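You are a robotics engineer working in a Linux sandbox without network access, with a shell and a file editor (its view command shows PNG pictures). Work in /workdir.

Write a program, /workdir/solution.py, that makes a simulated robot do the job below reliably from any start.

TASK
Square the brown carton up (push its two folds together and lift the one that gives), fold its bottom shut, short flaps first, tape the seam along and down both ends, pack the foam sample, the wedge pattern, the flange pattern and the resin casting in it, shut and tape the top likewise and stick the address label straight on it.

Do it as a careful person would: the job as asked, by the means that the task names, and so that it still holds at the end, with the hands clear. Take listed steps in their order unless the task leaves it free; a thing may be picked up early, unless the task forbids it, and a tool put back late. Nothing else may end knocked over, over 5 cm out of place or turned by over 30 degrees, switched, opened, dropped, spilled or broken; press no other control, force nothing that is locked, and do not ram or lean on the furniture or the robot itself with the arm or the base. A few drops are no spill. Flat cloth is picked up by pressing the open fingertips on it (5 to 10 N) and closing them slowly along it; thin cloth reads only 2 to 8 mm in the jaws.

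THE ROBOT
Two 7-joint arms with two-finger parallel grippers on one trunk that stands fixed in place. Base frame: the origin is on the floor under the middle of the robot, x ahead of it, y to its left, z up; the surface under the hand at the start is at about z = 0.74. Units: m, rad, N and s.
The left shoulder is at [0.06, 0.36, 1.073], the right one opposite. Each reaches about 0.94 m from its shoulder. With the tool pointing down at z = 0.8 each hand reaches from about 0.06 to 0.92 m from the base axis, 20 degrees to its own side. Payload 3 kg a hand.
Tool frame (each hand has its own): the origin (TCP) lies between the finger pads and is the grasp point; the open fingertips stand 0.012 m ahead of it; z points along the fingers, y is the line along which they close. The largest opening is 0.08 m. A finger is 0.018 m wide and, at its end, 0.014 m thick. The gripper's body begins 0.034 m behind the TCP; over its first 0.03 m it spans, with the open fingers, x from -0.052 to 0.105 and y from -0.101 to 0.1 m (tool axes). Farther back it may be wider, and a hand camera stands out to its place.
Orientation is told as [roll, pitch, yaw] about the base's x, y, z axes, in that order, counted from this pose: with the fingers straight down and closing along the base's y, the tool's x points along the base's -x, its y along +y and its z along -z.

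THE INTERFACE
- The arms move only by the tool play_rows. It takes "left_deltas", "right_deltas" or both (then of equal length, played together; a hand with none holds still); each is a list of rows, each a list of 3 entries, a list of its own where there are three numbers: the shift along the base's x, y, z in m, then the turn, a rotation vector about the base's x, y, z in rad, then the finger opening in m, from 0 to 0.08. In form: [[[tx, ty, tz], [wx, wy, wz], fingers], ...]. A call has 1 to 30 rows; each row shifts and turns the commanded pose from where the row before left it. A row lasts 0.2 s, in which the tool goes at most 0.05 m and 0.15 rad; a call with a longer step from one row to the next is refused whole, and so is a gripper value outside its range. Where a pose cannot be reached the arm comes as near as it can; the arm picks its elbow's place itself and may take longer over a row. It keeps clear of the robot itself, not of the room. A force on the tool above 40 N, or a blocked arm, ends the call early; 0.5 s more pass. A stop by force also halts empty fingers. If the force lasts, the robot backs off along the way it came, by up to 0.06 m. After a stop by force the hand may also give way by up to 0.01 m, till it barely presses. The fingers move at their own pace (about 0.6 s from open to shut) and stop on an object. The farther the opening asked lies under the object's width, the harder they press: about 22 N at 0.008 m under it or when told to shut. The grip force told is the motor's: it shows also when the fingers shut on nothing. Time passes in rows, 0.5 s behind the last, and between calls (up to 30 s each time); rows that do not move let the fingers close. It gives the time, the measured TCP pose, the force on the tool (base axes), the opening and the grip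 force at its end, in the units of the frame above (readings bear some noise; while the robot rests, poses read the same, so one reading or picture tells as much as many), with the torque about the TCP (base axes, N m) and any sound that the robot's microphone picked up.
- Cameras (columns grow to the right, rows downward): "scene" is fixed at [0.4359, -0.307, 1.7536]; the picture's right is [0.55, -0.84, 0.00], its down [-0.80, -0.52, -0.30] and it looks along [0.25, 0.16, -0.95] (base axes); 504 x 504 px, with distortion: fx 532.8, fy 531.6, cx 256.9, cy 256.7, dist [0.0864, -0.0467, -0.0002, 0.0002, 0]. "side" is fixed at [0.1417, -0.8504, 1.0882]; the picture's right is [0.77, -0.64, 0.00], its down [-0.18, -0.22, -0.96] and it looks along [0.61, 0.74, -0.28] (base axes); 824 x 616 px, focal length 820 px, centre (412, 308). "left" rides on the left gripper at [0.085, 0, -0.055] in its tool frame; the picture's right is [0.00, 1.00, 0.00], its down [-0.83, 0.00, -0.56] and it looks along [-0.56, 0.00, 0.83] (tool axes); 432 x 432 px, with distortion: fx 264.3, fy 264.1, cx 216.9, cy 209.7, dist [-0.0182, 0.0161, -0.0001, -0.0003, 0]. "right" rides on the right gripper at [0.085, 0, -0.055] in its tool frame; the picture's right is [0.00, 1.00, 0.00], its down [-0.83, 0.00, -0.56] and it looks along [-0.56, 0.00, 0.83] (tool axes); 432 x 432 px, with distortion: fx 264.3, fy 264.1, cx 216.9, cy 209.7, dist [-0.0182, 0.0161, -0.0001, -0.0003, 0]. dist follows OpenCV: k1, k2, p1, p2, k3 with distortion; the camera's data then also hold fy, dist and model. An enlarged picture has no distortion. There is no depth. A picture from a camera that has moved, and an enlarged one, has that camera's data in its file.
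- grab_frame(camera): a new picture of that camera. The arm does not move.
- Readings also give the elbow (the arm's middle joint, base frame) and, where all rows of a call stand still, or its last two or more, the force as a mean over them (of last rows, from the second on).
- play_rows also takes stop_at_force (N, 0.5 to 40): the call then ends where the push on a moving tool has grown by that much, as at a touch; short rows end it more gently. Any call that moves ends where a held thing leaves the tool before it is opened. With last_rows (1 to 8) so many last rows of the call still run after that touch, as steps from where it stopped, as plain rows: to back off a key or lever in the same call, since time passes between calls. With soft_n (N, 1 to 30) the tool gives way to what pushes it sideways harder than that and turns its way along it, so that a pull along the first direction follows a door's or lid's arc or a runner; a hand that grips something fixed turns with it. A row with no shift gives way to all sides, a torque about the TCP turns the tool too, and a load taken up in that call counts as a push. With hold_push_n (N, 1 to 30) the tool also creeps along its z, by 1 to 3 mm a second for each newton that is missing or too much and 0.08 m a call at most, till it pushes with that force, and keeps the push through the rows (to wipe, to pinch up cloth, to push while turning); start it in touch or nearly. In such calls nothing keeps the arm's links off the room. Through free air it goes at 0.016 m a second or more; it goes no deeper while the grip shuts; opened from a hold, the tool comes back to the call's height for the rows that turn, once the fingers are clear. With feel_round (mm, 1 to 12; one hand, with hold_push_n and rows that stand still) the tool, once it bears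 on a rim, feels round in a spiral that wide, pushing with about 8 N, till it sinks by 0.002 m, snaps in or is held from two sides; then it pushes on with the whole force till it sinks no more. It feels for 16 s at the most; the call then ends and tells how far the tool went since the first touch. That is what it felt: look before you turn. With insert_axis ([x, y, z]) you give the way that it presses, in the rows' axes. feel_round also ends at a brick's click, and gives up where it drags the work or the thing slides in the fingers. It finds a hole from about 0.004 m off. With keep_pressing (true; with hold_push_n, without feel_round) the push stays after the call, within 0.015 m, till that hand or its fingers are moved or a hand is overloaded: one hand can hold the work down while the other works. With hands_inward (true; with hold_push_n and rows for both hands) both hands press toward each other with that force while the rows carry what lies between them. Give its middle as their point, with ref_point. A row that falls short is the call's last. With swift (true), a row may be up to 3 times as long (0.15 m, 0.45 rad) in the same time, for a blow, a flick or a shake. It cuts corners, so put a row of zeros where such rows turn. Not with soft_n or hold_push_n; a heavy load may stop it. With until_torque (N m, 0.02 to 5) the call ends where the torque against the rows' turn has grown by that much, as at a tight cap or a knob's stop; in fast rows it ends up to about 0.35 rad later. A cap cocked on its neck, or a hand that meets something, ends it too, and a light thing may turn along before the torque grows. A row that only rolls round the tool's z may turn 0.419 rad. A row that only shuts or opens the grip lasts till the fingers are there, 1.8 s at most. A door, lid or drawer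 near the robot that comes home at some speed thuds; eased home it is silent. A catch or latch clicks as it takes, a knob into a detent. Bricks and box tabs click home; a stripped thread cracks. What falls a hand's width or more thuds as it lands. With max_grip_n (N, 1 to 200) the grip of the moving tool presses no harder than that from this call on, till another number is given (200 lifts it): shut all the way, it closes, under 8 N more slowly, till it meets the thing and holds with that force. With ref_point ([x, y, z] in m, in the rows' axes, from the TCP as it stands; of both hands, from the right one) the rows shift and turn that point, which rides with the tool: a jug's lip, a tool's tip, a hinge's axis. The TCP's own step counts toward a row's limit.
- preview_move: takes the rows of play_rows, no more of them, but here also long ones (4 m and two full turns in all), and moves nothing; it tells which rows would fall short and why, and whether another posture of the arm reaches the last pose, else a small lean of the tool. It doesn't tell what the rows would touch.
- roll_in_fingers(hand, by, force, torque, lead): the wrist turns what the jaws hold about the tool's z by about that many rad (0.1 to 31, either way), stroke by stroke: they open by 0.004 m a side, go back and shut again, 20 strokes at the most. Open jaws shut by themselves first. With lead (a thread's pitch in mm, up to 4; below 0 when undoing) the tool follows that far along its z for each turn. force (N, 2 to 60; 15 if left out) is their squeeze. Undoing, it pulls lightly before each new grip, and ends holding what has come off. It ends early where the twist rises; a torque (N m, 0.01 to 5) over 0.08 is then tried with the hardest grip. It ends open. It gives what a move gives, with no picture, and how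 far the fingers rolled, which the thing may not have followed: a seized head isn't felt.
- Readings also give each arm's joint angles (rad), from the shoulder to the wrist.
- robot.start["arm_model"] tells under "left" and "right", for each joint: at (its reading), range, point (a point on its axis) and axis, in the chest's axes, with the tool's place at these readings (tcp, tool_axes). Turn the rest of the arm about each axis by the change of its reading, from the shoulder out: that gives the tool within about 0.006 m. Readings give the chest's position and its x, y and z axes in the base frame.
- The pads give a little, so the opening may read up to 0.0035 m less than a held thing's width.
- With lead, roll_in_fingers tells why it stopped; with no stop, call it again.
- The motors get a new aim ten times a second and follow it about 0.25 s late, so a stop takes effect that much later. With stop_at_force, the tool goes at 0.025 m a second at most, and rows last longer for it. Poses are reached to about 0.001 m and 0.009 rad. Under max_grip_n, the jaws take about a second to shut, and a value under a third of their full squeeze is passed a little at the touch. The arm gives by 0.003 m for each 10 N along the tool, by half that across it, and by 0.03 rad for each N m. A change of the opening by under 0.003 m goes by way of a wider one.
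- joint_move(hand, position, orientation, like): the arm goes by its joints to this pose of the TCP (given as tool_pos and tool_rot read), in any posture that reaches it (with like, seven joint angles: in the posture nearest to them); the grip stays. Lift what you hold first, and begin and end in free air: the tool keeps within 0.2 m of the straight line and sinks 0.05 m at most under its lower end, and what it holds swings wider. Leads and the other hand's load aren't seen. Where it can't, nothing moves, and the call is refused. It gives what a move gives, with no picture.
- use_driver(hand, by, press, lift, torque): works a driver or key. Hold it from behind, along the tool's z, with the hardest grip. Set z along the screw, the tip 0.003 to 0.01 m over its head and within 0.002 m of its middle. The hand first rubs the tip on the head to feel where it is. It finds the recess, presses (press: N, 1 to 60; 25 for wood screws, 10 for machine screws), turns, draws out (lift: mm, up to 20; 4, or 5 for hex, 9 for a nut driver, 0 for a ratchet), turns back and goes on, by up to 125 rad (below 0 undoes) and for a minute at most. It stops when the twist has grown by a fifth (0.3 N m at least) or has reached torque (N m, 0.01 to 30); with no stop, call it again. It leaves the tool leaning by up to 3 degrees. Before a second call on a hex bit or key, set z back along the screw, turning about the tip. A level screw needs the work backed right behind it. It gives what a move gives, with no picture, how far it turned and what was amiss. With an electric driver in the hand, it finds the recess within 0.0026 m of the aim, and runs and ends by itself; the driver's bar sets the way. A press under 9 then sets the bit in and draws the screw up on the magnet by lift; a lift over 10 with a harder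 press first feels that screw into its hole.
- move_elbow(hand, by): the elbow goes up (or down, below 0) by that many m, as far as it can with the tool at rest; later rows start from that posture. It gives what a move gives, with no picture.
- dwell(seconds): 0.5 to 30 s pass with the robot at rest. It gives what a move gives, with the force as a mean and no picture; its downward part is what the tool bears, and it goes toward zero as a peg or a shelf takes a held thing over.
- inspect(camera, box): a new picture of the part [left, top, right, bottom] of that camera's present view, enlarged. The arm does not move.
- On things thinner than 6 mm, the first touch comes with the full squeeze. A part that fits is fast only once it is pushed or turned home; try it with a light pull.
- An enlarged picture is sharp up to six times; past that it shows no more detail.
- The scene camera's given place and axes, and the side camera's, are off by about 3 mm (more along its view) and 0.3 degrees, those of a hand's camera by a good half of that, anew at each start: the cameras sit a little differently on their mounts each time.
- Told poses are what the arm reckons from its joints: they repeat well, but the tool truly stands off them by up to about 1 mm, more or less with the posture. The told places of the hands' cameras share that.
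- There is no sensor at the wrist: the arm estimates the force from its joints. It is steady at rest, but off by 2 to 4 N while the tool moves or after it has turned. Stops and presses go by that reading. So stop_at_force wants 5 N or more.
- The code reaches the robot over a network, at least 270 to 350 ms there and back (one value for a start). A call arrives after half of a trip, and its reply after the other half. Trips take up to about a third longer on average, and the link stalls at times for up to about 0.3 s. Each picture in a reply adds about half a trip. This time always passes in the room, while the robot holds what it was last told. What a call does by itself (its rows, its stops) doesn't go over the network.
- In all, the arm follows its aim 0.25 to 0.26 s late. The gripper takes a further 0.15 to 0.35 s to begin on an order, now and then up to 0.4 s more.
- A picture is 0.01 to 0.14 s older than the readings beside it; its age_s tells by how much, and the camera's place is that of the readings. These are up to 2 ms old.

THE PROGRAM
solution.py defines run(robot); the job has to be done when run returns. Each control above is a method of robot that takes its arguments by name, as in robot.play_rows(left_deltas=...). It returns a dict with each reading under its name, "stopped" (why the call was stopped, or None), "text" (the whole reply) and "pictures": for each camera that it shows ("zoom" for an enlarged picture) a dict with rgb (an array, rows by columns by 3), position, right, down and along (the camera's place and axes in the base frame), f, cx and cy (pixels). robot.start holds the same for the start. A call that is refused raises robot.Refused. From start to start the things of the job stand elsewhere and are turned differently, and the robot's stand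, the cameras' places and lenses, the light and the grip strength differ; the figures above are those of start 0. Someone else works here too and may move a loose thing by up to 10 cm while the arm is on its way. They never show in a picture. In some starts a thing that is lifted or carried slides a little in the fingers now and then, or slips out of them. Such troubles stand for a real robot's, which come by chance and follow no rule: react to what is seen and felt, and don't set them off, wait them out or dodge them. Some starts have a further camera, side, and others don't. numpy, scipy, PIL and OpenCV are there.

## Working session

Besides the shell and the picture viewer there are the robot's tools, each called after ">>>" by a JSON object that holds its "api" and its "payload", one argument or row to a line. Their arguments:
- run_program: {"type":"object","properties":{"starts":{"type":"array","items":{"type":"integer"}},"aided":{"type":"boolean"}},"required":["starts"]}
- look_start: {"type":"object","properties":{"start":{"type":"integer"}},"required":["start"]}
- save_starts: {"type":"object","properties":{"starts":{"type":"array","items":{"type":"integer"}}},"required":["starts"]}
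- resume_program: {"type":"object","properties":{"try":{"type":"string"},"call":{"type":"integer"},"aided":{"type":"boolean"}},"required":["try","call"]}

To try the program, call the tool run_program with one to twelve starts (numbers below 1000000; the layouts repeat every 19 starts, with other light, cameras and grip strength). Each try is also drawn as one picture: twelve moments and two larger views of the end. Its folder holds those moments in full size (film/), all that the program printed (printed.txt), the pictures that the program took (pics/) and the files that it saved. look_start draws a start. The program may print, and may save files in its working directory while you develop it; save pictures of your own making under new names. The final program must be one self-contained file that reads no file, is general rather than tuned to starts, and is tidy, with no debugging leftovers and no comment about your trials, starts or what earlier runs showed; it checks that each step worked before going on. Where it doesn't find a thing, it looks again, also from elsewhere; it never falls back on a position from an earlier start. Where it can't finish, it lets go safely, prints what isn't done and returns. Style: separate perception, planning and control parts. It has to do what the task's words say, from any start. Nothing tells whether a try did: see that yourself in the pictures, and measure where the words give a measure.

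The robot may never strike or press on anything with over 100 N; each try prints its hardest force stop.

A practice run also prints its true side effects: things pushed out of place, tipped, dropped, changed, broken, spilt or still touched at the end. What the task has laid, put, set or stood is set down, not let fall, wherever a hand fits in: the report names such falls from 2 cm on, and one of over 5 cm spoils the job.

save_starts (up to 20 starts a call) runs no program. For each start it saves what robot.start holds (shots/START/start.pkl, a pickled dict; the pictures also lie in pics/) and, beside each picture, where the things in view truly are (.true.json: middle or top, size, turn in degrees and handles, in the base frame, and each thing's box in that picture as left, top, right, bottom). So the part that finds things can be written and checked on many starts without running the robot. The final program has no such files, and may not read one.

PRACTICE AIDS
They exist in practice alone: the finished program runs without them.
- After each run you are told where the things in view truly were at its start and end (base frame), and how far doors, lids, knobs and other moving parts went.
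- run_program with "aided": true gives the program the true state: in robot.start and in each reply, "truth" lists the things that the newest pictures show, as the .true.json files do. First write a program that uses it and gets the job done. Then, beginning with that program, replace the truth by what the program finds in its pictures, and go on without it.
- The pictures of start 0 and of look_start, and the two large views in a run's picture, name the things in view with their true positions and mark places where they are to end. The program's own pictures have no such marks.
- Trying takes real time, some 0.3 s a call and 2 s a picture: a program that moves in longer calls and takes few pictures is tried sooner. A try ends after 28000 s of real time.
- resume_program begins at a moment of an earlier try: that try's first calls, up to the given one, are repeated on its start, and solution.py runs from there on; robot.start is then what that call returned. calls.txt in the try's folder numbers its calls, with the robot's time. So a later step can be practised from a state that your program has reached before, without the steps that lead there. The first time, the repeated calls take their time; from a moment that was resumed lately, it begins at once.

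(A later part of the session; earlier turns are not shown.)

```bash
cd /workdir; cat src/2b_finders.py
```

```text
# ======================================================================
# Perception: finding and checking the things
# ======================================================================

PLACE_SPREAD = (0.02, 0.02, 15)


class Found(NamedTuple):
    place: Place
    state: np.ndarray            # angles of walls or flaps
    score: float


def level_grid(xs, ys, height=0.0):
    return np.stack(np.meshgrid(xs, ys, [height], indexing="ij"), -1)[:, :, 0]


def locate(views, colour, shape, states=((),), near=None, area=None,
           yaws=range(0, 360, 15), least=0.55, spacing=5.0):
    """Find shape(state) at the expected place or else anywhere in the area; None if not there."""
    def model(values):
        return placed(shape(values[3:]))(values)

    def attempt(guesses):
        spread = PLACE_SPREAD + (20,) * len(states[0])
        return best_fit(views, colour, model, guesses, spread, least, spacing=spacing)

    fits = [attempt([(*near, *state) for state in states])] if near else []
    if area and not (fits and fits[0] and fits[0].score > 0.75):
        for state in states:
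            parts = shape(state)
            marks = [(colour, inner_points(parts, 150 if len(parts) > 2 else 40))]
            fits.append(attempt([(*place, *state)
                                 for place in search(views, marks, area, yaws, 0.01, keep=2)]))
    best = max(filter(None, fits), key=lambda f: f.score, default=None)
    return best and Found(Place(*best.values[:2], wrap(best.values[2])), best.values[3:], best.score)


def rigid(parts):
    """The shape and the states of a thing that has no moving parts."""
    return lambda _: parts, [()]


def find_board(views):
    """The instruction board, known by its brown drawings."""
    margins = on_board(*itertools.product((-0.185, -0.025, 0.025, 0.18), (0.02, 0.04, 0.06)),
                       *itertools.product((0.13, 0.17), (0.11, 0.14, 0.17)))
    marks = [("card", inner_points(DRAWINGS[:2], 40)), ("pale", margins)]
    guesses = search(views, marks, (0.6, 1.1, -0.7, 0.2), range(-32, 33, 8), 0.008, keep=4)
    best = best_fit(views, "card", placed(DRAWINGS), guesses, PLACE_SPREAD, 0.3, spacing=3.0)
    return best and Place(*best.values)


def find_table(views, things):
    """The table's edges and the board on it; the things are left out of account."""
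    xs, ys = np.arange(0.2, 0.9, 0.005), np.arange(-0.7, 0.7, 0.005)
    bare = evidence(views, "pale", level_grid(xs, ys, TABLE)) > 0.2

    def run_of(shares):
        first = last = shares.argmax()
        while first > 0 and shares[first - 1] > 0.15:
            first -= 1
        while last < len(shares) - 1 and shares[last + 1] > 0.15:
            last += 1
        return first, last

    front = xs[run_of(bare[xs < 0.7][:, ys < 0.25].mean(1))[0]]
    left = ys[ys > 0.1][run_of(bare[(xs > front) & (xs < front + 0.3)][:, ys > 0.1].mean(0))[1]]
    for view in views:
        view.hide(things, margin=5)
    return Table(front, left, find_board(views))


def lying_shape(state):
    return lying_carton(max(state[0], 0.5))


def find_flat_carton(views, area, near=None):
    """The flat or partly opened carton; the slots between its flaps tell its two ends apart."""
    found = locate(views, "card", lying_shape, [(2,)], near, area, range(0, 180, 10))
    if found is None or found.state[0] > 8:
        return found
    slot = np.array([(WIDTH - LENGTH / 2, side * y, 0.011)
                     for side in (-1, 1) for y in np.arange(0.06, 0.12, 0.005)])

    def dullest(place):
        lines = place.to_base(slot + X * np.arange(-0.012, 0.013, 0.002)[:, None, None])
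        dips = []
        for view in views:
            pixels = view.project(lines)
            light = view.read(view.map("light"), pixels)[:, view.read(view.clear, pixels).min(0) > 0.99]
            dips += list(light[3:-3].min(0) / np.median(light, axis=0))
        return np.mean(dips) if dips else 0.9

    turned = Place(*found.place.to_base(X * 2 * FLAT_MIDDLE)[:2], wrap(found.place.yaw + 180))
    if dullest(turned) < dullest(found.place):
        return locate(views, "card", lying_shape, [(2,)], turned)
    return found


def shows_carton(views, place, panels):
    """Whether the views show card where the panels should be, as far as they see them."""
    signs = evidence(views, "card", place.to_base(inner_points(panels, 400)))
    return np.sum(signs < -0.5) <= 0.12 * np.sum(np.abs(signs) > 0.5)


def find_item(views, item, near=None, area=None):
    yaws = [0] if item.round else range(0, 360, 30)
    return locate(views, item.colour, *rigid(item.parts), near, area, yaws, spacing=2.5)


def handle_at(views, gun):
    """From -1 to 1, whether the views show the gun's handle at this place."""
    return evidence(views, "red", gun.to_base(inner_points([GUN_HANDLE], 60))).mean()


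def find_gun(views, area):
    ring = prism(oval(0.046, 0.046, centre=GUN_ROLL.mean(0)[:2], corners=16), 0.053, 0.053)
    marks = [("red", inner_points([GUN_HANDLE], 30)), ("tape", ring)]
    guesses = [place for place in search(views, marks, area, range(-180, 180, 10), 0.008, keep=6)
               if handle_at(views, place) > 0.1]
    fits = [fit(views, "gun", placed([GUN_HANDLE, GUN_ROLL]), guess, PLACE_SPREAD, spacing=3.0)
            for guess in guesses]
    rated = [(f.score + handle_at(views, Place(*f.values)), Place(*f.values[:2], wrap(f.values[2])))
             for f in fits if f.score > 0.45 and f.count > 30]
    return max(rated)[1] if rated and max(rated)[0] > 1.0 else None


def find_label(views, area):
    """The place of the label: its dark feeder is found first, and then which way the label lies on it."""
    rim = level_grid(np.arange(-0.025, 0.08, 0.015), (-0.05, 0.05), FEEDER_HEIGHT).reshape(-1, 3)
    rear = level_grid((0.07,), np.arange(-0.03, 0.031, 0.015), FEEDER_HEIGHT).reshape(-1, 3)
    paper = level_grid(np.arange(-0.05, 0.051, 0.02), (-0.031, 0.031), FEEDER_HEIGHT).reshape(-1, 3)
    guesses = []
    for place in search(views, [("dark", np.vstack([rim, rear])), ("pale", paper)], area,
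                        range(-90, 91, 10), 0.006):
        feeder = fit(views, "dark", placed([FEEDER]), place, PLACE_SPREAD, spacing=3.0)
        if feeder.score > 0.35:
            middle = Place(*feeder.values).to_base(FEEDER.mean(0))
            guesses += [Place(*(middle - heading(yaw) * FEEDER.mean(0)[0])[:2], wrap(yaw))
                        for yaw in feeder.values[2] + vec(0, 90, -90)]
    best = best_fit(views, "pale", placed([LABEL + Z * FEEDER_HEIGHT]), guesses, (0.005, 0.005, 4), 0.55,
                    reaches=(5, 4, 3, 3), spacing=3.0)
    return best and Place(*best.values)


def handle_seen(view, tool, guess=(0, 0, 0)):
    """Slip, depth and side shift of the gun's handle, as the holding hand's camera sees them."""
    front = block((-0.036, *GUN_HANDLE.min(0)[1:]), (0.04, *GUN_HANDLE.max(0)[1:]))

    def model(values):
        return [tool.carry(gun_hold(values[0], 0, values[1], values[2]).carry(front))]

    guesses = [(guess[0] + slip, *guess[1:]) for slip in (0, -6, 6, -12, 12, -18, 18)]
    best = best_fit([view], "red", model, guesses, (10, 0.004, 0.003), 0.45,
                    reaches=(10, 7, 4, 3, 2, 2), spacing=2.5)
    return best and best.values


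def gun_seen(view, tool, slip, deeper):
    """How far the gun has slid along its handle, as the other hand's camera sees it."""
    def model(values):
        hold = gun_hold(*values)
        return [tool.carry(hold.carry(part)) for part in (GUN_HANDLE, GUN_ROLL)]

    best = best_fit([view], "gun", model, [(slip, 0, deeper, 0)], (1, 0.01, 0.002, 0.003), 0.3,
                    spacing=3.0)
    return best and best.values


def label_seen(view, tool):
    """The label's pose in the frame of the tool that holds it."""
    def model(values):
        return [tool.carry(label_hold(*values).carry(LABEL))]

    guesses = [(12, turn, 0, 0) for turn in (0, -10, 10, -20, 20)]
    best = best_fit([view], "pale", model, guesses, (6, 10, 0.006, 0.006), 0.4, spacing=3.0)
    return best and label_hold(*best.values)


def find_stuck_label(views, place, near):
    """The label on the shut carton, in the carton's frame."""
    def model(values):
        return [place.to_base(LABEL @ spin(Z, values[2]).T + vec(*values[:2], 2 * SHUT))]

    guesses = [(near[0] + dx, near[1], turn) for dx in (0, -0.015, 0.015) for turn in (0, -12, 12)]
    best = best_fit(views, "pale", model, guesses, PLACE_SPREAD, 0.5, spacing=3.0)
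    return best and best.values


def tape_tint(view, place, line):
    """How the colour beside a line in the seam's plane differs from that of the bare card farther out."""
    def colour(*offsets):
        points = place.to_base(line[:, None] + Y * vec(*offsets)[:, None])
        return np.median(np.log(view.read(view.rgb, view.project(points)) + 2), axis=1)

    bare = colour(-0.055, -0.048, -0.041, 0.041, 0.048, 0.055)
    return np.stack([colour(-0.012, -0.009, -0.006), colour(0.006, 0.009, 0.012)]) - bare


def tape_cover(views, place, top):
    """The share of the seam under tape, and the lengths of the left and the right tail."""
    depths = np.arange(0.008, 0.041, 0.004)
    seam, tails = [], []
    for view, side in zip(views, (-1, 1)):
        tint = tape_tint(view, place, np.array([(side * x, 0, top) for x in np.arange(0.005, 0.105, 0.01)]))
        seam.append((tint[..., 0] - tint[..., 2]).min(0) > 0.3)
        tint = tape_tint(view, place, np.array([(side * END, 0, top - depth) for depth in depths]))
        tail = np.linalg.norm(tint, axis=-1).min(0) > 0.25
        tails.append(depths[tail].max() if tail[:3].sum() >= 2 else 0.0)
    return np.mean(seam), *tails


def packed_span(view, place, item):
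    """From where to where along the carton the item lies inside it; None if it doesn't."""
    xs = np.arange(-0.106, 0.107, 0.004)
    grid = level_grid(xs, np.arange(-0.076, 0.077, 0.004), FLOOR + 0.02)
    counts = (evidence([view], item.colour, place.to_base(grid)) > 0.2).sum(1)
    return (xs[counts >= 2].min(), xs[counts >= 2].max()) if counts[counts >= 2].sum() > 25 else None
```

```bash
cd /workdir; cat src/3_planning.py
```

```text
# ======================================================================
# Planning: strokes
# ======================================================================
# A stroke is a list of (left, right) tool poses, in which None keeps a hand still.
# Unless a function says otherwise, its poses are in the carton's frame.

SHOULDERS = {"left": vec(0.06, 0.36, 1.073), "right": vec(0.06, -0.36, 1.073)}
SIDES = {"left": 1, "right": -1}
REACH = 0.705                    # from the shoulder to the wrist
CAMERA, CAMERA_TILT = vec(0.085, 0, -0.055), 34.0


def alone(hand, *poses):
    return [(pose, None) if hand == "left" else (None, pose) for pose in poses]


def at(place, stroke):
    return [tuple(pose and pose.at(place) for pose in pair) for pair in stroke]


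def slow(pair, rows):
    return tuple(pose.slow(rows) for pose in pair)


def raised(pair, height):
    return tuple(pose.up(height) for pose in pair)


def stretch(hand, pose):
    """How far the wrist has to be from the shoulder."""
    fingers = pose.R[:, 2]
    wrist = pose.p - 0.21 * fingers - SHOULDERS[hand]
    return np.linalg.norm(wrist - 0.088 * unit(wrist - fingers * (wrist @ fingers)))


def twist(hand, pose):
    """The tool's yaw, counted so that it never wraps within the wrist's range, and that range's middle."""
    middle = bearing(pose.p - SHOULDERS[hand]) - 45 * SIDES[hand]
    turn = pose.R @ DOWN
    yaw = bearing((turn[0, 0] + turn[1, 1], turn[1, 0] - turn[0, 1]))
    return middle + wrap(yaw - middle), middle


def reachable(hand, pose):
    yaw, middle = twist(hand, pose)
    return stretch(hand, pose) < REACH and abs(yaw - middle) < 150


def least_lean(hand, place, pose_for, leans):
    """The first of the leans at which the hand reaches its pose, else the last."""
    return next((lean for lean in leans if stretch(hand, pose_for(lean).at(place)) < REACH), leans[-1])


def tipped(toward, lean, camera=None):
    """Fingers leaning from straight down toward a side; the camera trails unless given."""
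    return frame(toward * sin(lean) - Z * cos(lean), -toward if camera is None else camera)


def fingertip(point, R, grip, edge=(-0.009, 0, 0.012)):
    """The pose that puts this edge of the fingertips at the point."""
    return Pose(point - R @ edge, R, grip)


def looking(target, azimuth, elevation, distance):
    """The pose from which a hand's camera looks at the target."""
    direction = heading(azimuth) * cos(elevation) - Z * sin(elevation)
    R = spin(Z, azimuth) @ spin(Y, elevation + CAMERA_TILT - 90) @ DOWN
    return Pose(target - direction * distance - R @ CAMERA, R)


def survey_poses(x):
    """Base frame: both cameras looking down on the table at this distance from the robot."""
    return tuple(looking(vec(x, y, TABLE), 0, 72, 0.53).jaws(0.08) for y in (0.12, -0.44))


def carton_view_poses(place, height):
    """Base frame: each camera sees its own end of the carton and the near wall."""
    target = place.to_base(Z * height)
    yaw = np.clip(place.yaw, -115, -85)
    return tuple(looking(target, yaw + turn, 50, 0.44).jaws(0.08) for turn in (38, 142))


def inside_view_poses(place):
    """Base frame: the left camera over the open carton, and the right one well aside."""
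    return (Pose(vec(0, -0.03, 0.35), tipped(Y, 16, Y), 0.08).at(place),
            looking(place.to_base(Z * 0.08), place.yaw + 165, 45, 0.56))


def drag_stroke(start, end, radius):
    """Base frame: both hands press on the flat carton and slide it from start to end."""
    angle = -90 - start.toward(end, 0.5).yaw
    span = min(radius / max(abs(cos(angle)), 0.01), 0.105 / max(abs(sin(angle)), 0.01))

    def pressing(hand):
        inward = heading(angle) * SIDES[hand]
        point = X * FLAT_MIDDLE - inward * span
        point[2] = 0.0045 + 0.0056 * np.clip((point[0] + LENGTH / 2) / WIDTH, 0, 1)

        def pose_for(lean):
            return fingertip(point, tipped(inward, lean), 0.0, (0.009, 0, 0.012))

        return pose_for(max(least_lean(hand, place, lambda lean: pose_for(lean).up(0.05),
                                       (6, 10, 14, 18, 22)) for place in (start, end)))

    pair = tuple(map(pressing, HANDS))
    stroke = at(start, [raised(pair, 0.13), raised(pair, 0.05), slow(raised(pair, 0.006), 4),
                        slow(pair, 3)])
    return stroke + glide(pair, start, end, 0.012) + at(end, [slow(pair, 2), slow(raised(pair, 0.01), 2), raised(pair, 0.1)])


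def squaring_strokes(start=2.0, tip=0.0045):
    """Squeeze the folds together and lift the right one, then bend the walls past square."""
    def stop(lean, squeeze):
        point = vec(squeeze - LENGTH / 2, 0, 0.001 + 0.018 * sin(lean))
        return fingertip(point, tipped(X, lean), 0.05)

    def fold(angle, squeeze=0.0, press=0.0):
        point = vec(LENGTH / 2 + WIDTH * cos(angle) - squeeze, 0, tip + WIDTH * sin(angle) - press)
        return fingertip(point, tipped(-X, 15, -Y), 0.018, (0, -0.009, 0.012))

    def press(angle):
        return np.interp(angle, (30, 60, 80, 105, 130), (0, 0.002, 0.004, 0.004, 0.002))

    def lifting(angle):
        return (stop(np.interp(angle, (25, 55), (5, 25)),
                     np.interp(angle, (10, 30, 50, 70, 90), (0.009, 0.004, 0.002, -0.002, -0.016))),
                fold(angle, np.interp(angle, (10, 30, 70, 90), (0.009, 0.004, 0.001, 0)), press(angle)))

    apart = stop(5, -0.011), fold(start, -0.011)
    angles = [a for a in (3, 4, 6, 8, 11, 14, 17, 20, *range(25, 91, 5)) if a > start]
    lift = [raised(apart, 0.045), slow(raised(apart, 0.01), 4), slow(apart, 3),
            slow((stop(5, 0), fold(start)), 2), slow(lifting(start), 3)] + list(map(lifting, angles))
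    aside = lift[-1][0]
    bend = alone("left", aside.shifted(vec(-0.03, 0, 0.01)), aside.shifted(vec(-0.12, 0, 0.14)))
    bend += alone("right", *[fold(a, 0, press(a)) for a in np.linspace(94, 132, 9)],
                  *[fold(a, 0, press(a) * (a > 75)) for a in np.linspace(132, 68, 13)],
                  fold(64).shifted(vec(0.004, 0, 0.008)).slow(3),
                  fold(64).shifted(vec(0.03, 0, 0.03)).slow(3))
    return [raised(apart, 0.13)], lift, bend


class Turn(NamedTuple):
    """A turn of the carton about its length, clamped between the hands by its end walls."""
    before: float                # heights of its middle
    after: float
    grip: tuple                  # from its middle, away from the robot and up
    rolls: tuple                 # of the two hands at first, away from the robot
    sweep: float


STAND_UP = Turn(SIDE, STILTS, (-0.012, 0.012), (-55, -45), 90)
LAY_DOWN = Turn(STILTS, SIDE, (0.012, 0.014), (35, 55), -90)
SET_UPRIGHT = Turn(SIDE, SHUT + 0.001, (0.012, 0.02), (58, 58), -90)


def carrying_strokes(turn):
    """Taking hold, turning on the spot and letting go."""
    def clamp(share, gap, lift=0.0, rows=1):
        angle = turn.sweep * share
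        height = turn.before * cos(angle) + turn.after * abs(sin(angle)) + lift
        point = Z * height + spin(X, -angle) @ vec(0, *turn.grip)
        return tuple(fingertip(point - side * X * (END + gap),
                               spin(X, -roll - angle) @ tipped(side * X, 50), 0.05).slow(rows)
                     for side, roll in zip((1, -1), turn.rolls))

    take = [clamp(0, 0.06, 0.14), clamp(0, 0.05, 0.05), clamp(0, 0.045, 0, 3), clamp(0, 0.025, 0, 2),
            clamp(0, -0.004, 0, 7), clamp(0, -0.004, 0.015, 2)]
    roll = [clamp(share, -0.004, 0.015) for share in np.linspace(0, 1, 13)]
    leave = [clamp(1, -0.004, 0.015), clamp(1, -0.004, -0.0005, 3), clamp(1, -0.004, -0.0005, 2),
             clamp(1, 0.006, 0, 3), clamp(1, 0.04, 0.02), clamp(1, 0.06, 0.14)]
    return take, roll, leave


def glide(pair, start, end, step=0.02):
    """Base frame: the hands ride with the carton from start to end."""
    steps = int(max(start.distance(end), abs(wrap(end.yaw - start.yaw)) / 250) / step) + 1
    return [at(start.toward(end, (k + 1) / steps), [pair])[0] for k in range(steps)]


def carrying_stroke(turn, start, pivot, end):
    """Base frame: the whole way, with the turn made at the pivot."""
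    take, roll, leave = carrying_strokes(turn)
    return (at(start, take) + glide(roll[0], start, pivot) + at(pivot, roll[1:])
            + glide(roll[-1], pivot, end) + at(end, leave[1:]))


def pressing_on_top(top):
    """Each hand with one finger on either long flap."""
    return tuple(fingertip(vec(-side * 0.09, 0, top), tipped(side * X, 33), 0.06, (0.009, 0, 0.012))
                 for side in (1, -1))


def sliding_stroke(start, end, middle, flaps):
    """Base frame: the standing carton is slid by pressing on its folded top, or else by its near flap."""
    if min(flaps[2:]) > 25:
        pair = pressing_on_top(middle + SHUT)
        pressed = raised(pair, -0.003)
        take = [raised(pair, 0.13), raised(pair, 0.06), slow(pair, 8), slow(pressed, 2)]
        leave = [slow(pressed, 2), slow(raised(pair, 0.05), 5), raised(pair, 0.13)]
    else:
        along = Z * cos(flaps[2]) + Y * sin(flaps[2])
        pose = Pose(vec(0, CARD / 2 - SIDE, middle + LONG_HINGE) + along * 0.068, frame(-along, X), 0.06)
        pressed = None, pose.jaws(0.0)
        take = alone("right", pose.up(0.09), pose.shifted(along * 0.035).slow(2), pose.slow(3), pressed[1].slow(5))
        leave = alone("right", pressed[1].slow(2), pose.slow(4), pose.shifted(along * 0.04), pose.up(0.1))
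    return at(start, take) + glide(pressed, start, end, 0.01) + at(end, leave)


def on_flap(R, grip, hinge, inward, fold, radius, press):
    """The pose in which the fingertips bear on the outside of a flap."""
    along = Z * cos(fold) + inward * sin(fold)
    outward = Z * sin(fold) - inward * cos(fold)
    extent = np.abs(outward @ R[:, :2]) @ (0.009, grip / 2 + 0.014)
    return fingertip(hinge + along * radius + outward * (CARD + extent - press), R, grip, (0, 0, 0.012))


def short_flap_stroke(middle, overbend):
    """Both short flaps are bent in past square, so that they stay low."""
    inset = 0.03 if middle == STILTS else 0.055

    def pair(fold, press=0.0025):
        lean = np.interp(fold, (90, 130), (40, 30))
        radius = np.interp(fold, (60, 90, 130), (0.052, 0.045, 0.036))
        return tuple(on_flap(tipped(side * X, lean, -Y), 0.0,
                             vec(-side * LENGTH / 2, -inset, middle + SHORT_HINGE),
                             side * X, fold, radius, press) for side in (1, -1))

    return ([raised(pair(0, -0.07), 0.1), raised(pair(0, -0.05), 0.02), slow(pair(0, -0.008), 2)]
            + [pair(fold) for fold in (*range(0, 91, 9), *np.linspace(97, overbend, 6))]
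            + [pair(fold, 0) for fold in np.linspace(overbend - 10, 60, 7)]
            + [raised(pair(20, 0), 0.02), raised(pair(0, -0.03), 0.1)])


def far_flap_pose(middle, start, lean, fold, press=0.002):
    """The left hand behind the far flap; while the flap leans out, the fingers' side bears on its edge."""
    slope = np.interp(fold, (start, 80), (lean, 0))
    R = frame(vec(0.05, slope, -1), Y)
    hinge = vec(0, WIDTH / 2, middle + LONG_HINGE)
    if np.radians(fold) < np.arctan(slope):
        edge = hinge + Y * (CARD - press) + FLAP * (Z * cos(fold) - Y * sin(fold))
        return fingertip(edge + R[:, 2] * 0.02, R, 0.0)
    radius = np.interp(fold, (0, 50, 90), (0.06, 0.051, 0.044))
    return on_flap(R, 0.0, hinge, -Y, fold, radius, press)


def far_flap_lean(place, middle, start):
    return least_lean("left", place,
                      lambda lean: far_flap_pose(middle, start, lean, start, -0.014).up(0.04),
                      np.arange(0, 0.8, 0.03))


def long_flap_stroke(place, middle, near, far):
    """The left hand holds the short flaps down while the right folds the near flap, then folds the far one."""
    def holding(lean):
        return Pose(vec(0, 0.045, middle + SHORT_HINGE + CARD - 0.001), frame(X * lean - Z, Y), 0.08)

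    def near_flap(fold, press=0.002):
        radius = np.interp(fold, (0, 50, 90), (0.062, 0.052, 0.044))
        return on_flap(tipped(Y, 58), 0.04, vec(0, -WIDTH / 2, middle + LONG_HINGE), Y, fold, radius, press)

    def folds(start):
        return *np.arange(start, 46, 5), *range(52, 91, 7)

    def far_flap(fold, press=0.002):
        return far_flap_pose(middle, far, lean, fold, press)

    hold = holding(least_lean("left", place, lambda k: holding(k).up(0.115), np.arange(0, 0.3, 0.03)))
    lean = far_flap_lean(place, middle, far)
    brace = fingertip(vec(0, -SIDE, middle + 0.033), tipped(Y, 56), 0.05)
    back = (88, 76, 64, 52, 40)
    aside = Pose(vec(0.13, -0.15 + 0.07 * sin(min(near, 0)), middle + 0.15), tipped(Y, 30))
    stroke = [(hold.shifted(vec(-0.05, 0, 0.15)), aside),
              (hold.up(0.11), near_flap(near, -0.025)), (hold.up(0.05).slow(3), near_flap(near, -0.008))]
    stroke += alone("left", hold.slow(5))
    stroke += alone("right", *map(near_flap, folds(near)), near_flap(90, 0.004))
    stroke += alone("left", hold.up(0.05).slow(3), hold.up(0.115), far_flap(far, -0.014).up(0.04),
                    far_flap(far, -0.014), far_flap(far, -0.004))
    stroke += alone("right", *[near_flap(fold, 0) for fold in back], near_flap(30, -0.015),
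                    brace.shifted(vec(0, -0.015, 0.03)), brace.shifted(-Y * 0.01), brace.slow(3))
    stroke += alone("left", *map(far_flap, folds(far)), far_flap(90, 0.003),
                    *[far_flap(fold, 0) for fold in back])
    return stroke + [(far_flap(35, -0.015).up(0.06), brace.shifted(-Y * 0.02)), (None, aside)]


def flaring_stroke():
    """The long flaps of the open top are bent outward, to let a hand in."""
    hinge = vec(0, WIDTH / 2, SHUT + LONG_HINGE)

    def far(angle, gap):
        R = frame(vec(0.15, 0.05 + 0.38 * np.radians(angle), -1), Y)
        point = hinge + 0.057 * (Z * cos(angle) + Y * sin(angle)) - Y * gap
        return fingertip(point, R, 0.03, (0.009, 0, 0.012))

    def near(angle, gap):
        along, lean = Z * cos(angle) - Y * sin(angle), tipped(Y, 42)
        point = along * FLAP + lean[:, 2] * 0.02 if angle < 42 else along * 0.06
        return fingertip(hinge * (1, -1, 1) + point + Y * gap, spin(Z, 24) @ lean, 0.0,
                         (0.009, 0.014, 0.012))

    def pair(share, gap=0.0):
        return far(58 * share, gap), near(68 * share, gap)

    first = far(0, 0.01).shifted(vec(-0.05, 0, 0.09)), near(0, 0).shifted(vec(0.1, -0.01, 0.09))
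    return ([first, raised(pair(0, 0.01), 0.045), slow(pair(0, 0.01), 2), pair(0, 0.002)]
            + [pair(share) for share in (*np.linspace(0.09, 1, 11), *np.linspace(0.85, 0.22, 5))]
            + [raised(pair(0.22), 0.06), (None, first[1].shifted(X * 0.08))])


def gun_at(x, z, tilt):
    """The gun's pose with its roller in the seam's plane; its handle is upright at a tilt of 40."""
    along = X * sin(40 - tilt) - Z * cos(40 - tilt)
    R = np.column_stack([along, np.cross(-Y, along), -Y])
    return Pose(vec(x, 0, z) - R @ GUN_ROLLER, R)


def gun_way(place, top):
    """Base frame: tool poses that bring the gun from level to upright beside the carton.

    Its weight stays in the plane of the jaws, so that it does not twist in them.
    """
    via = vec(0.58, -0.5, 1.03)
    ready = gun_at(END + 0.07, top, 53).holding(gun_hold()).at(place)
    yaw = place.yaw + 256
    way = [Pose(via, spin(Z, 87) @ DOWN)]
    for share in np.linspace(0, 1, 10)[1:]:
        R = spin(Z, 100 + (yaw - 100) * share ** 2) @ spin(Y, 90 * share) @ spin(Z, -13) @ DOWN
        way.append(Pose(via + share * (ready.p - via), R))
    return way + [ready]


class Taping(NamedTuple):
    """The strokes that lay one strip of tape, in their order."""
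    hold_flaps: list
    anchor: list
    onto_top: list
    along_top: list
    hold_carton: list
    down_end: list
    let_carton_go: list
    cut: list
    leave: list


def taping_strokes(top, hold, extra=0.0):
    """The roller goes up the right end, along the seam and down the left end; extra presses harder."""
    def gun(x, z, tilt, rows=1):
        return gun_at(x, top + z, tilt).holding(hold).slow(rows)

    def blade_clear(tilt):
        return max(ROLLER_RADIUS, (gun_at(0, 0, tilt).carry(GUN_BLADE))[0] - 0.001)

    wall, ride, steep, last = ROLLER_RADIUS - 0.007 - extra, 0.007 - extra / 2, 72, -36
    flaps = pressing_on_top(top)[0]
    finger = Pose(vec(-0.02, 0.05, top + 0.012), frame(-Z, Y), 0.0)
    over = [finger.shifted(vec(-0.36, -0.01, 0.24)), finger.shifted(vec(-0.16, 0.01, 0.2)), finger.up(0.12)]

    hold_flaps = alone("left", flaps.shifted(vec(-0.05, 0, 0.15)), flaps.up(0.07), flaps.up(0.05).slow(2),
                       flaps.slow(8), flaps.up(-0.005).slow(3))
    anchor = alone("right", gun(END + 0.035, -0.04, steep), gun(END + 0.017, -0.04, steep, 2),
                   gun(END + wall, -0.04, steep, 4), gun(END + wall, -0.04, steep, 2),
                   gun(END + wall, -0.005, steep, 7))
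    onto_top = alone("right", *[gun(END + radius * cos(angle), radius * sin(angle), min(steep, 119 - angle), 2)
                                for angle, radius in ((15, wall + 0.002), (35, 0.008), (60, 0.009), (90, 0.0095))],
                     gun(END - 0.02, ride + 0.001, 25, 3), gun(END - 0.06, ride, 22, 4))
    onto_top += alone("left", flaps.shifted(vec(-0.02, 0, 0.02)).slow(2), flaps.shifted(vec(-0.14, 0, 0.12)), over[0])
    along_top = alone("right", gun(-END, ride, 22, 14),
                      *[gun(-END - 0.009 * sin(angle), 0.009 * cos(angle), 22 - 47 * angle / 90, 2)
                        for angle in range(15, 91, 15)], gun(-END - 0.014, -0.006, last, 3))
    hold_carton = alone("left", *over[1:], finger.up(0.025), finger.slow(3), finger.up(-0.006).slow(3))
    down_end = alone("right", gun(-END - wall + 0.001, -0.006, last, 3), gun(-END - wall + 0.001, -0.04, last, 7),
                     gun(-END - wall + 0.001, -0.04, last, 2), gun(-END - ROLLER_RADIUS, -0.04, last, 2))
    cut = alone("right", *[gun(-END - blade_clear(tilt), -0.04, tilt) for tilt in range(last + 6, 21, 6)],
                gun(-END - 0.04, -0.035, 18, 3), gun(-END - 0.06, 0.075, 30, 6))
    return Taping(hold_flaps, anchor, onto_top, along_top, hold_carton, down_end,
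                  alone("left", *over[:2][::-1]), cut, alone("right", gun(END + 0.03, 0.07, 48, 8)))


def gun_escape(place, top, tool):
    """Base frame: tool poses that take the roller off the carton from wherever it is, and up."""
    x, _, z = place.to_local(tool.carry(gun_hold().carry(GUN_ROLLER)))
    off = tool.shifted(place.axes @ X * np.sign(x) * 0.035 * (z < top + 0.004))
    return [off.slow(4), off.up(max(top + 0.07 - z, 0.0)).slow(6)]


class Stowing(NamedTuple):
    """How an item goes in: the hand is as long as the carton, so it tilts to reach to either side."""
    name: str
    tilt: float                  # fingers toward the right end
    lean: float                  # fingers away from the robot
    push: Optional[tuple] = None  # tilt beside the item, then place and opening of the upright hand


PACKING = (Stowing("foam sample", -25, 12, (6, -0.005, 0.08)),
           Stowing("wedge pattern", 9, 5, (-21, 0.005, 0.08)),
           Stowing("flange pattern", 9, 5, (-21, -0.003, 0.0)),
           Stowing("resin casting", -12, 8))


def inside(tilt, lean, height, x=None):
    """The left hand in the open carton, as far to the side as its tilt allows."""
    if x is None:
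        x = np.sign(tilt) * (LENGTH / 2 - 0.004 - 0.1 * cos(tilt) + 0.034 * abs(sin(tilt)))
    R = spin(Y, -tilt) @ spin(X, lean) @ frame(-Z, Y)
    return Pose(vec(x, -np.interp(lean, (5, 12), (0.02, 0.011)), height), R)


def label_grasp(label):
    """Base frame: the left hand at the free end of the label on its feeder."""
    R = frame(X * cos(33) - Z * sin(33), Y)
    return Pose(vec(-LABEL_GRIP, 0, FEEDER_HEIGHT + 0.005), R, 0.03).at(label)


def label_pick_stroke(label):
    """Base frame: to the label's free end, and then off with it."""
    grasp, back = label_grasp(label), -heading(label.yaw)
    there = alone("left", grasp.shifted(back * 0.06 + Z * 0.16), grasp.shifted(back * 0.04 + Z * 0.05),
                  grasp.shifted(back * 0.035 + Z * 0.003).slow(4), grasp.slow(5), grasp.jaws(0.0).slow(5))
    away = alone("left", *[grasp.jaws(0.0).shifted(back * x + Z * z).slow(rows)
                           for x, z, rows in ((0.02, 0.02, 4), (0.06, 0.07, 5), (0.07, 0.16, 3))])
    return there, away


LABEL_SPOT = vec(-0.025, -0.0415, 2 * SHUT)      # its middle, on the near flap


def label_hover(hold, height):
    """The left hand with the label's far end at this height over its place, straight along the seam."""
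    R = frame(X * cos(20) - Z * sin(20), Y)
    R = spin(Z, -bearing(R @ hold.R[:, 0])) @ R
    far_end = LABEL_SPOT + X * LABEL_LENGTH / 2 + Z * height
    return Pose(far_end - R @ hold.carry(X * LABEL_LENGTH / 2), R, 0.0)


def dab(x, grip):
    """Right-hand poses that press once on the label."""
    pose = Pose(LABEL_SPOT + vec(x, 0, 0.0105), frame(vec(-0.15, 0, -1), X), grip)
    return [pose.up(0.014), pose.slow(3), pose]


def labelling_stroke(hold):
    """The far end goes down first and is pressed on; then the left hand lets go and the rest is pressed."""
    touch = label_hover(hold, 0.0)
    far_end = LABEL_SPOT + X * LABEL_LENGTH / 2
    span = far_end - touch.p
    lowered = [touch._replace(p=far_end - vec(np.sqrt(span[0] ** 2 + span[2] ** 2 - height ** 2), span[1], -height))
               for height in np.linspace(-span[2], 0.024, 4)]
    let_go = lowered[-1].up(0.003).jaws(0.012)
    first = dab(0.045, 0.03) + dab(0.022, 0.03)
    stroke = alone("left", touch.up(0.015), *[pose.slow(3) for pose in lowered])
    stroke += alone("right", first[0].up(0.1), *first)
    stroke += alone("left", let_go.slow(4), let_go.shifted(-X * 0.03).slow(6), Pose(let_go.p + vec(-0.1, 0, 0.12), tipped(X, 45, Y)))
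    return stroke + pressing_stroke()


def pressing_stroke():
    spots = np.linspace(0.047, -0.047, 5)
    poses = [pose for x in spots[1:] for pose in dab(x, 0.0) + dab(x, 0.0)[:1]]
    poses += [dab(spots[-1], 0.044)[0].slow(3)]
    poses += [pose for x in spots[::-1] for pose in dab(x, 0.044) + dab(x, 0.044)[:1]]
    return alone("right", dab(spots[1], 0.03)[0], dab(spots[1], 0.0)[0].slow(3), *poses, poses[-1].up(0.1))
```

```bash
cd /workdir; cat src/3b_layout.py src/4_control.py
```

```text
# ======================================================================
# Planning: places and grasps that keep clear of the other things
# ======================================================================

def skin(parts, spacing=0.012):
    """Points on the bounding blocks of the parts."""
    clouds = []
    for part in parts:
        lo, hi = part.min(0), part.max(0)
        grid = np.stack(np.meshgrid(*[np.linspace(a, b, int((b - a) / spacing) + 2)
                                      for a, b in zip(lo, hi)]), -1).reshape(-1, 3)
        clouds.append(grid[((grid == lo) | (grid == hi)).any(1)])
    return np.vstack(clouds)


@functools.lru_cache(maxsize=None)
def hand_skin(opening=0.05):
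    return skin(hand_parts(opening))


def underside(*clouds):
    """The lowest point over each square centimetre."""
    points = np.vstack(clouds)
    points = points[np.argsort(points[:, 2])]
    cells = np.round(points[:, :2] / 0.01).astype(int) @ (1000, 1)
    return points[np.unique(cells, return_index=True)[1]]


def swept(stroke):
    return underside(*[pose.carry(hand_skin()) for pair in stroke for pose in pair if pose])


def clearance(points, boxes):
    return min(box.gap(points) for box in boxes)


def board_boxes(table):
    """The instruction board, which leans back, as a flight of steps."""
    if table.board is None:
        return []
    steps = on_board(*[(0, up) for up in np.arange(0, BOARD_HEIGHT + 0.01, 0.03)])
    return [Box(table.board, vec(low[0], -BOARD_HALF_WIDTH, -1), vec(steps[-1, 0] + 0.02, BOARD_HALF_WIDTH, high[2]))
            for low, high in zip(steps, steps[1:])]


def carton_box(place, flare=0.045):
    """The standing carton, with its long flaps bent outward by so much."""
    return [Box(place, vec(-END, -SIDE - flare, -1), vec(END, SIDE + flare, SHUT + STILTS))]


FLAT_SKIN = skin([np.vstack(lying_carton(2))])


def roomiest(places, cloud, boxes, liked):
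    """The place nearest to the liked one at which the cloud keeps clear."""
    def worth(place):
        return (min(clearance(place.to_base(cloud), boxes), 0.02) - 0.08 * place.distance(liked)
                - 0.0002 * abs(place.yaw - liked.yaw))
    return max(places, key=worth)


def places_within(xs, ys, yaws, least_x):
    """Places on a grid, none nearer than least_x."""
    return [Place(x, y, yaw) for x in sorted({max(x, least_x) for x in np.arange(*xs, 0.015)})
            for y in np.arange(*ys, 0.015) for yaw in yaws]


class Layout(NamedTuple):
    """Where the carton is squared, turned over and worked on, and the room that this takes."""
    squaring: Place
    turning: Place
    work: Place
    room: np.ndarray


def work_yaw(place):
    """The right wrist can hold the tape gun only at some angle to the line from its shoulder."""
    return min(-107, bearing(place.origin - SHOULDERS["right"]) - 131)


def plan_layout(table, boxes):
    stand, lay, upright = map(carrying_strokes, (STAND_UP, LAY_DOWN, SET_UPRIGHT))
    lying = skin([block((-END, -STILTS, 0), (END, STILTS, 0.01))])
    nominal = Place(0.58, -0.12, -107)

    squaring_room = underside(FLAT_SKIN, swept(sum(squaring_strokes(), [])),
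                              swept(stand[0] + stand[1]) + X * 0.03)
    turning_room = underside(lying, swept(lay[1] + lay[2] + sum(upright, [])))
    early_room = underside(lying * (1, SIDE / STILTS, 1),
                           swept(stand[2] + lay[0] + flaring_stroke()
                                 + long_flap_stroke(nominal, STILTS, 0, 0)))
    late_room = swept(short_flap_stroke(SHUT, 120) + long_flap_stroke(nominal, SHUT, -34, -28)
                      + sum(taping_strokes(2 * SHUT, gun_hold()), []))

    squaring = roomiest(places_within((0.485, 0.65), (-0.30, -0.18), (-85, -92, -99), table.front + 0.1),
                        squaring_room, boxes, Place(0.6, -0.24, -92))
    turning = roomiest(places_within((0.485, 0.61), (-0.315, -0.16), (-97,), table.front + 0.095),
                       turning_room, boxes, Place(0.57, -0.21, -97))
    options = [place._replace(yaw=work_yaw(place))
               for place in places_within((0.565, 0.611), (-0.135, -0.1), (0,), table.front + 0.095)]
    work = roomiest([place for place in options if far_flap_lean(place, SHUT, -28) < 0.55] or options,
                    underside(early_room, late_room), boxes, nominal)
    room = underside(squaring.to_base(squaring_room), turning.to_base(turning_room), work.to_base(early_room))
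    return Layout(squaring, turning, work, room)


def plan_drag(start, goal, boxes):
    """Base frame: where the next drag toward the goal ends, and its stroke."""
    turn = wrap(goal.yaw - start.yaw)
    shares = np.ceil(abs(turn) / 50 + 1e-6)
    yaw = wrap(start.yaw + turn / shares)
    middle = goal.to_base(X * FLAT_MIDDLE) - heading(yaw) * FLAT_MIDDLE
    shifts = (0,) if shares == 1 else (0, -0.03, 0.03)
    ends = [Place(middle[0] + dx, middle[1] + dy, yaw) for dx in shifts for dy in shifts]

    def worth(end, radius):
        way = [start.toward(end, share).to_base(FLAT_SKIN) for share in np.linspace(0.2, 1, 5)]
        return (min(clearance(np.vstack(way), boxes), 0.01)
                + min(clearance(swept(drag_stroke(start, end, radius)[::3]), boxes), 0.01))

    end, radius = max(itertools.product(ends, (0.165, 0.14, 0.115)), key=lambda option: worth(*option))
    return end, drag_stroke(start, end, radius)


def plan_labelling(table, boxes, label, work):
    """A place for the shut carton that leaves the left hand room to take the label."""
    picking = swept(sum(label_pick_stroke(label), []))
    cloud = swept([pressing_on_top(2 * SHUT)] + labelling_stroke(label_hold()))

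    def leaves_room(place):
        return Box(place, vec(-END, -SIDE, -1), vec(END, SIDE, 2 * SHUT)).gap(picking) > 0.02

    if leaves_room(work):
        return work
    options = places_within((0.5, 0.61), (-0.33, -0.14), (-100,), table.front + 0.1)
    return roomiest(list(filter(leaves_room, options)) or options, cloud, boxes, work)


class Grasp(NamedTuple):
    hand: str
    pose: Pose                   # in the item's frame
    held: Pose                   # the same once the item has settled between the pads
    room: float


def hand_room(hand, pose, boxes):
    """The clearance of a hand that comes down to this pose; below all else if it is out of reach."""
    if not (reachable(hand, pose) and reachable(hand, pose.up(0.2))):
        return -1.0
    return clearance(pose.carry(hand_skin(pose.grip)), boxes)


def plan_grasp(item, place, boxes, hands, leans, rolls=(0,), shifts=(0,)):
    """The grasp from above with the most room; plain ones and earlier hands are preferred."""
    options = []
    for hand, lean, roll, shift, margin in itertools.product(hands, leans, rolls, shifts, (0.024, 0.014)):
        for turn in range(0, 360, 30 if item.round else 180):
            held = Pose(vec(item.grip_at + shift * item.slack, 0, item.hi[2] - 0.001),
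                        tipped(heading(turn), lean, heading(turn)), min(item.width + margin, 0.08))
            pose = held._replace(p=held.p - Z * item.width / 3 * abs(sin(roll)),
                                 R=spin(heading(turn), roll) @ held.R)
            room = hand_room(hand, pose.at(place), boxes)
            yaw, middle = twist(hand, pose.at(place))
            liking = (min(room, 0.008) + 0.2 * margin - 0.002 * hands.index(hand) - 0.002 * abs(shift)
                      - 0.0001 * abs(lean) - 0.0004 * abs(roll)
                      - 1e-5 * abs(yaw - middle + 90 * SIDES[hand]))
            options.append((liking, Grasp(hand, pose, held, room)))
    return max(options, key=lambda option: option[0])[1]


def plan_gun_shift(gun, home, boxes):
    """Base frame: poses that slide the gun by its handle toward its home, from where the usual grip has no room."""
    handle = Item("red", [GUN_HANDLE], 0.0, 0.045)
    grasp = plan_grasp(handle, gun, boxes, ("right",), (0, 18, -18, 34, -34), (0, 12, -12, 22, -22), (0, 1, -1))
    ends = [gun.moved(dx, dy, turn) for dx in (-0.08, -0.04, 0, 0.04) for dy in (-0.08, -0.04, 0, 0.04)
            for turn in (0, 20, -20, 40, -40)]
    body = skin(GUN_PARTS, 0.02)

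    def worth(end):
        return (min(gun_room(end, boxes), hand_room("right", grasp.held.at(end), boxes),
                    clearance(end.to_base(body), boxes), 0.02)
                - 0.03 * end.distance(home) - 0.00005 * abs(wrap(end.yaw - home.yaw)))

    end, start = max(ends, key=worth), grasp.pose.at(gun)
    return end, [start.up(0.15), start.up(0.04), start.slow(5), start.jaws(0.0).slow(5),
                 *[grasp.held.at(gun.toward(end, share)).jaws(0.0) for share in np.linspace(0.1, 1, 10)],
                 grasp.held.at(end).slow(4), grasp.held.at(end).up(0.15).slow(5)]


def gun_grasp(gun):
    return Pose(gun.origin, gun.axes, 0.05).holding(gun_hold())


def gun_room(gun, boxes):
    return hand_room("right", gun_grasp(gun), boxes)


def plan_parking(item, place, grasp, lean, table, boxes, later=(), room=None):
    """A free spot out of the room, from which the left hand can take the item once the later obstacles stand."""
    spots = [Place(x, y, yaw) for x in np.arange(table.front + 0.05, 0.82, 0.02)
             for y in np.arange(-0.06, table.left - 0.045, 0.02) for yaw in range(0, 360, 45)]
    spots.sort(key=lambda spot: spot.distance(place) + 0.0002 * abs(wrap(spot.yaw - place.yaw)))
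    body = skin([np.vstack(item.parts)])
    for gap in (0.045, 0.03, 0.015):
        for spot in spots:
            if (clearance(spot.to_base(body), [*boxes, *later]) > gap
                    and spot.to_base(body)[:, 0].min() > table.front + 0.005
                    and (room is None or Box.about(spot, item.parts).gap(room) > 0.02)
                    and hand_room(grasp.hand, grasp.held.at(spot), boxes) > 0.005
                    and plan_grasp(item, spot, [*boxes, *later], ("left",), (lean,)).room > 0.005):
                return spot
    return None


# ======================================================================
# Control: the arms
# ======================================================================

ROW_SHIFT, ROW_TURN = 0.04, 0.14
SHORTFALLS = 8                   # small ones that a stroke may have


class Arms:
    """Plays strokes, and keeps track of where each hand has been told to be."""

    def __init__(self, robot):
        self.robot = robot
        self.reply = robot.start
        self.sounds = []
        self.aim = {hand: self.pose(hand).jaws(float(np.clip(self.opening(hand), 0, 0.08)))
                    for hand in HANDS}

    def pose(self, hand):
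        turn = Rotation.from_euler("xyz", self.reply[f"{hand}_tool_rot"]).as_matrix()
        return Pose(np.array(self.reply[f"{hand}_tool_pos"], float), turn @ DOWN)

    def opening(self, hand):
        return self.reply[f"{hand}_gripper_width"]

    def force(self, hand):
        return np.array(self.reply[f"{hand}_ft_force"], float)

    def off_aim(self, hand, goal, distance=0.01):
        pose = self.pose(hand)
        return (np.linalg.norm(pose.p - goal.p) > distance
                or np.linalg.norm(rotation_vector(pose.R @ goal.R.T)) > 6 * distance)

    def trim(self, hand):
        """Count further moves from where the hand really is."""
        self.aim[hand] = self.pose(hand).jaws(self.aim[hand].grip)

    @staticmethod
    def turning(hand, start, goal):
        """Orientations on the way as a function of the share, going round the side the wrist allows."""
        if max(start.R[2, 2], goal.R[2, 2]) > -0.4:
            turn = rotation_vector(goal.R @ start.R.T)
            return lambda share: Rotation.from_rotvec(turn * share).as_matrix() @ start.R
        yaws = [twist(hand, pose)[0] for pose in (start, goal)]
        leans = [rotation_vector(spin(Z, -yaw) @ pose.R @ DOWN) for yaw, pose in zip(yaws, (start, goal))]
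        return lambda share: (spin(Z, yaws[0] + share * (yaws[1] - yaws[0]))
                              @ Rotation.from_rotvec(leans[0] + share * (leans[1] - leans[0])).as_matrix() @ DOWN)

    def divided(self, stroke):
        """The stroke with a pose for each moving hand in each row."""
        now = {hand: self.aim[hand] for index, hand in enumerate(HANDS) if any(pair[index] for pair in stroke)}
        rows = []
        for pair in stroke:
            goals = {hand: pair[HANDS.index(hand)] or now[hand] for hand in now}
            ways = {hand: self.turning(hand, now[hand], goal) for hand, goal in goals.items()}
            count = max(max(goal.rows, np.linalg.norm(goal.p - now[hand].p) / ROW_SHIFT,
                            *(np.linalg.norm(rotation_vector(ways[hand](s + 0.01) @ ways[hand](s).T))
                              * 100 / ROW_TURN for s in (0, 0.5, 0.99))) for hand, goal in goals.items())
            for share in np.linspace(0, 1, int(np.ceil(count - 1e-6)) + 1)[1:]:
                rows.append({hand: Pose(now[hand].p + share * (goal.p - now[hand].p), ways[hand](share),
                                        float(now[hand].grip if goal.grip is None else goal.grip))
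                             for hand, goal in goals.items()})
            now = rows[-1]
        return rows

    def send(self, rows, **options):
        """Play up to 30 rows, and give the number of those that were begun."""
        deltas = {}
        for hand in rows[0]:
            poses = [self.aim[hand]] + [row[hand] for row in rows]
            deltas[f"{hand}_deltas"] = [[(b.p - a.p).tolist(), rotation_vector(b.R @ a.R.T).tolist(), b.grip]
                                        for a, b in zip(poses, poses[1:])]
        self.reply = self.robot.play_rows(**deltas, **options)
        for line in re.findall(r"heard:(.*)", self.reply["text"]):
            self.sounds += re.findall(r"\w+", line)
        ended = re.search(r"(?:stopped in|arm can:) row (\d+)", f"{self.reply['stopped']} {self.reply['text']}")
        count = min(int(ended.group(1)), len(rows)) if ended else len(rows)
        self.aim.update(rows[count - 1])
        return count

    def play(self, stroke, **options):
        """Play a stroke in the base frame; raise Trouble if it is stopped or falls well short."""
        rows, self.sounds = self.divided(stroke), []
        for _ in range(len(rows) // 30 + SHORTFALLS):
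            rows = rows[self.send(rows[:30], **options):]
            short = re.findall(r"(left|right) hand out of reach", self.reply["text"])
            astray = any(self.off_aim(hand, self.aim[hand], 0.02) for hand in short)
            for hand in HANDS if self.reply["stopped"] else short:
                self.trim(hand)
                if self.reply[f"{hand}_grip_force"] < 3 and self.opening(hand) > self.aim[hand].grip + 0.004:
                    self.aim[hand] = self.aim[hand].jaws(min(self.opening(hand), 0.08))
            if self.reply["stopped"] or astray:
                break
            if not rows:
                return
            rows = self.divided([tuple(map(row.get, HANDS)) for row in rows])
        raise Trouble(self.reply["stopped"] or "a pose is out of reach")

    def move(self, hand, *poses):
        self.play(alone(hand, *poses))

    def try_play(self, stroke, **options):
        try:
            self.play(stroke, **options)
        except Trouble:
            return False
        return True

    def feel(self, hand, *poses):
        """Move slowly through the poses, but no farther than to a touch."""
        try:
            self.play(alone(hand, *poses), stop_at_force=8)
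        except Trouble as trouble:
            if "changed by" not in str(trouble):
                raise

    def travel(self, pair):
        """Go through free air, rising early, and end with elbow and wrist in a plain posture."""
        halfway = tuple(goal and Pose(self.aim[hand].p + (goal.p - self.aim[hand].p)
                                      * (0.35, 0.35, 0.8 if goal.p[2] > self.aim[hand].p[2] else 0.1),
                                      self.turning(hand, self.aim[hand], goal)(0.3))
                        for hand, goal in zip(HANDS, pair))
        self.try_play([halfway, pair])
        for hand, goal in zip(HANDS, pair):
            joints = self.reply[f"{hand}_joint angles"]
            if goal and (self.off_aim(hand, goal) or abs(joints[2]) > 0.9 or abs(joints[4]) > 0.9):
                self.reposture(hand, goal)

    def reposture(self, hand, goal):
        azimuth = bearing(goal.p - SHOULDERS[hand])
        turns = np.radians([-azimuth, twist(hand, goal)[0] - azimuth]) * SIDES[hand]
        try:
            self.reply = self.robot.joint_move(
                hand=hand, position=goal.p.tolist(), like=[turns[0], 0.0, 0.0, 2.1, 0.0, 1.0, turns[1]],
                orientation=Rotation.from_matrix(goal.R @ DOWN).as_euler("xyz").tolist())
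        except self.robot.Refused:
            pass
        self.trim(hand)
        if self.off_aim(hand, goal):
            raise Trouble(f"the {hand} hand can't get into place")

    def raise_elbow(self, hand):
        self.reply = self.robot.move_elbow(hand=hand, by=0.15)

    def back_off(self):
        """Take both hands off whatever they touch, and up."""
        for hand in HANDS:
            pose = self.aim[hand]
            away = Z if pose.R[2, 2] < -0.85 else unit(0.5 * Z - pose.R[:, 2])
            self.try_play(alone(hand, pose.shifted(0.03 * away).slow(4)))
        for hand in HANDS:
            pose = self.aim[hand]
            inward = unit((SHOULDERS[hand] - pose.p) * (1, 1, 0)) * 0.04 * (stretch(hand, pose) > 0.62)
            rise = max(1.07 - pose.p[2], 0.06)
            self.try_play(alone(hand, pose.up(0.6 * rise).slow(8), pose.up(rise).shifted(inward).slow(4)))

    def picture(self, hand):
        reply = self.robot.grab_frame(camera=hand)
        return reply["pictures"][hand]
```

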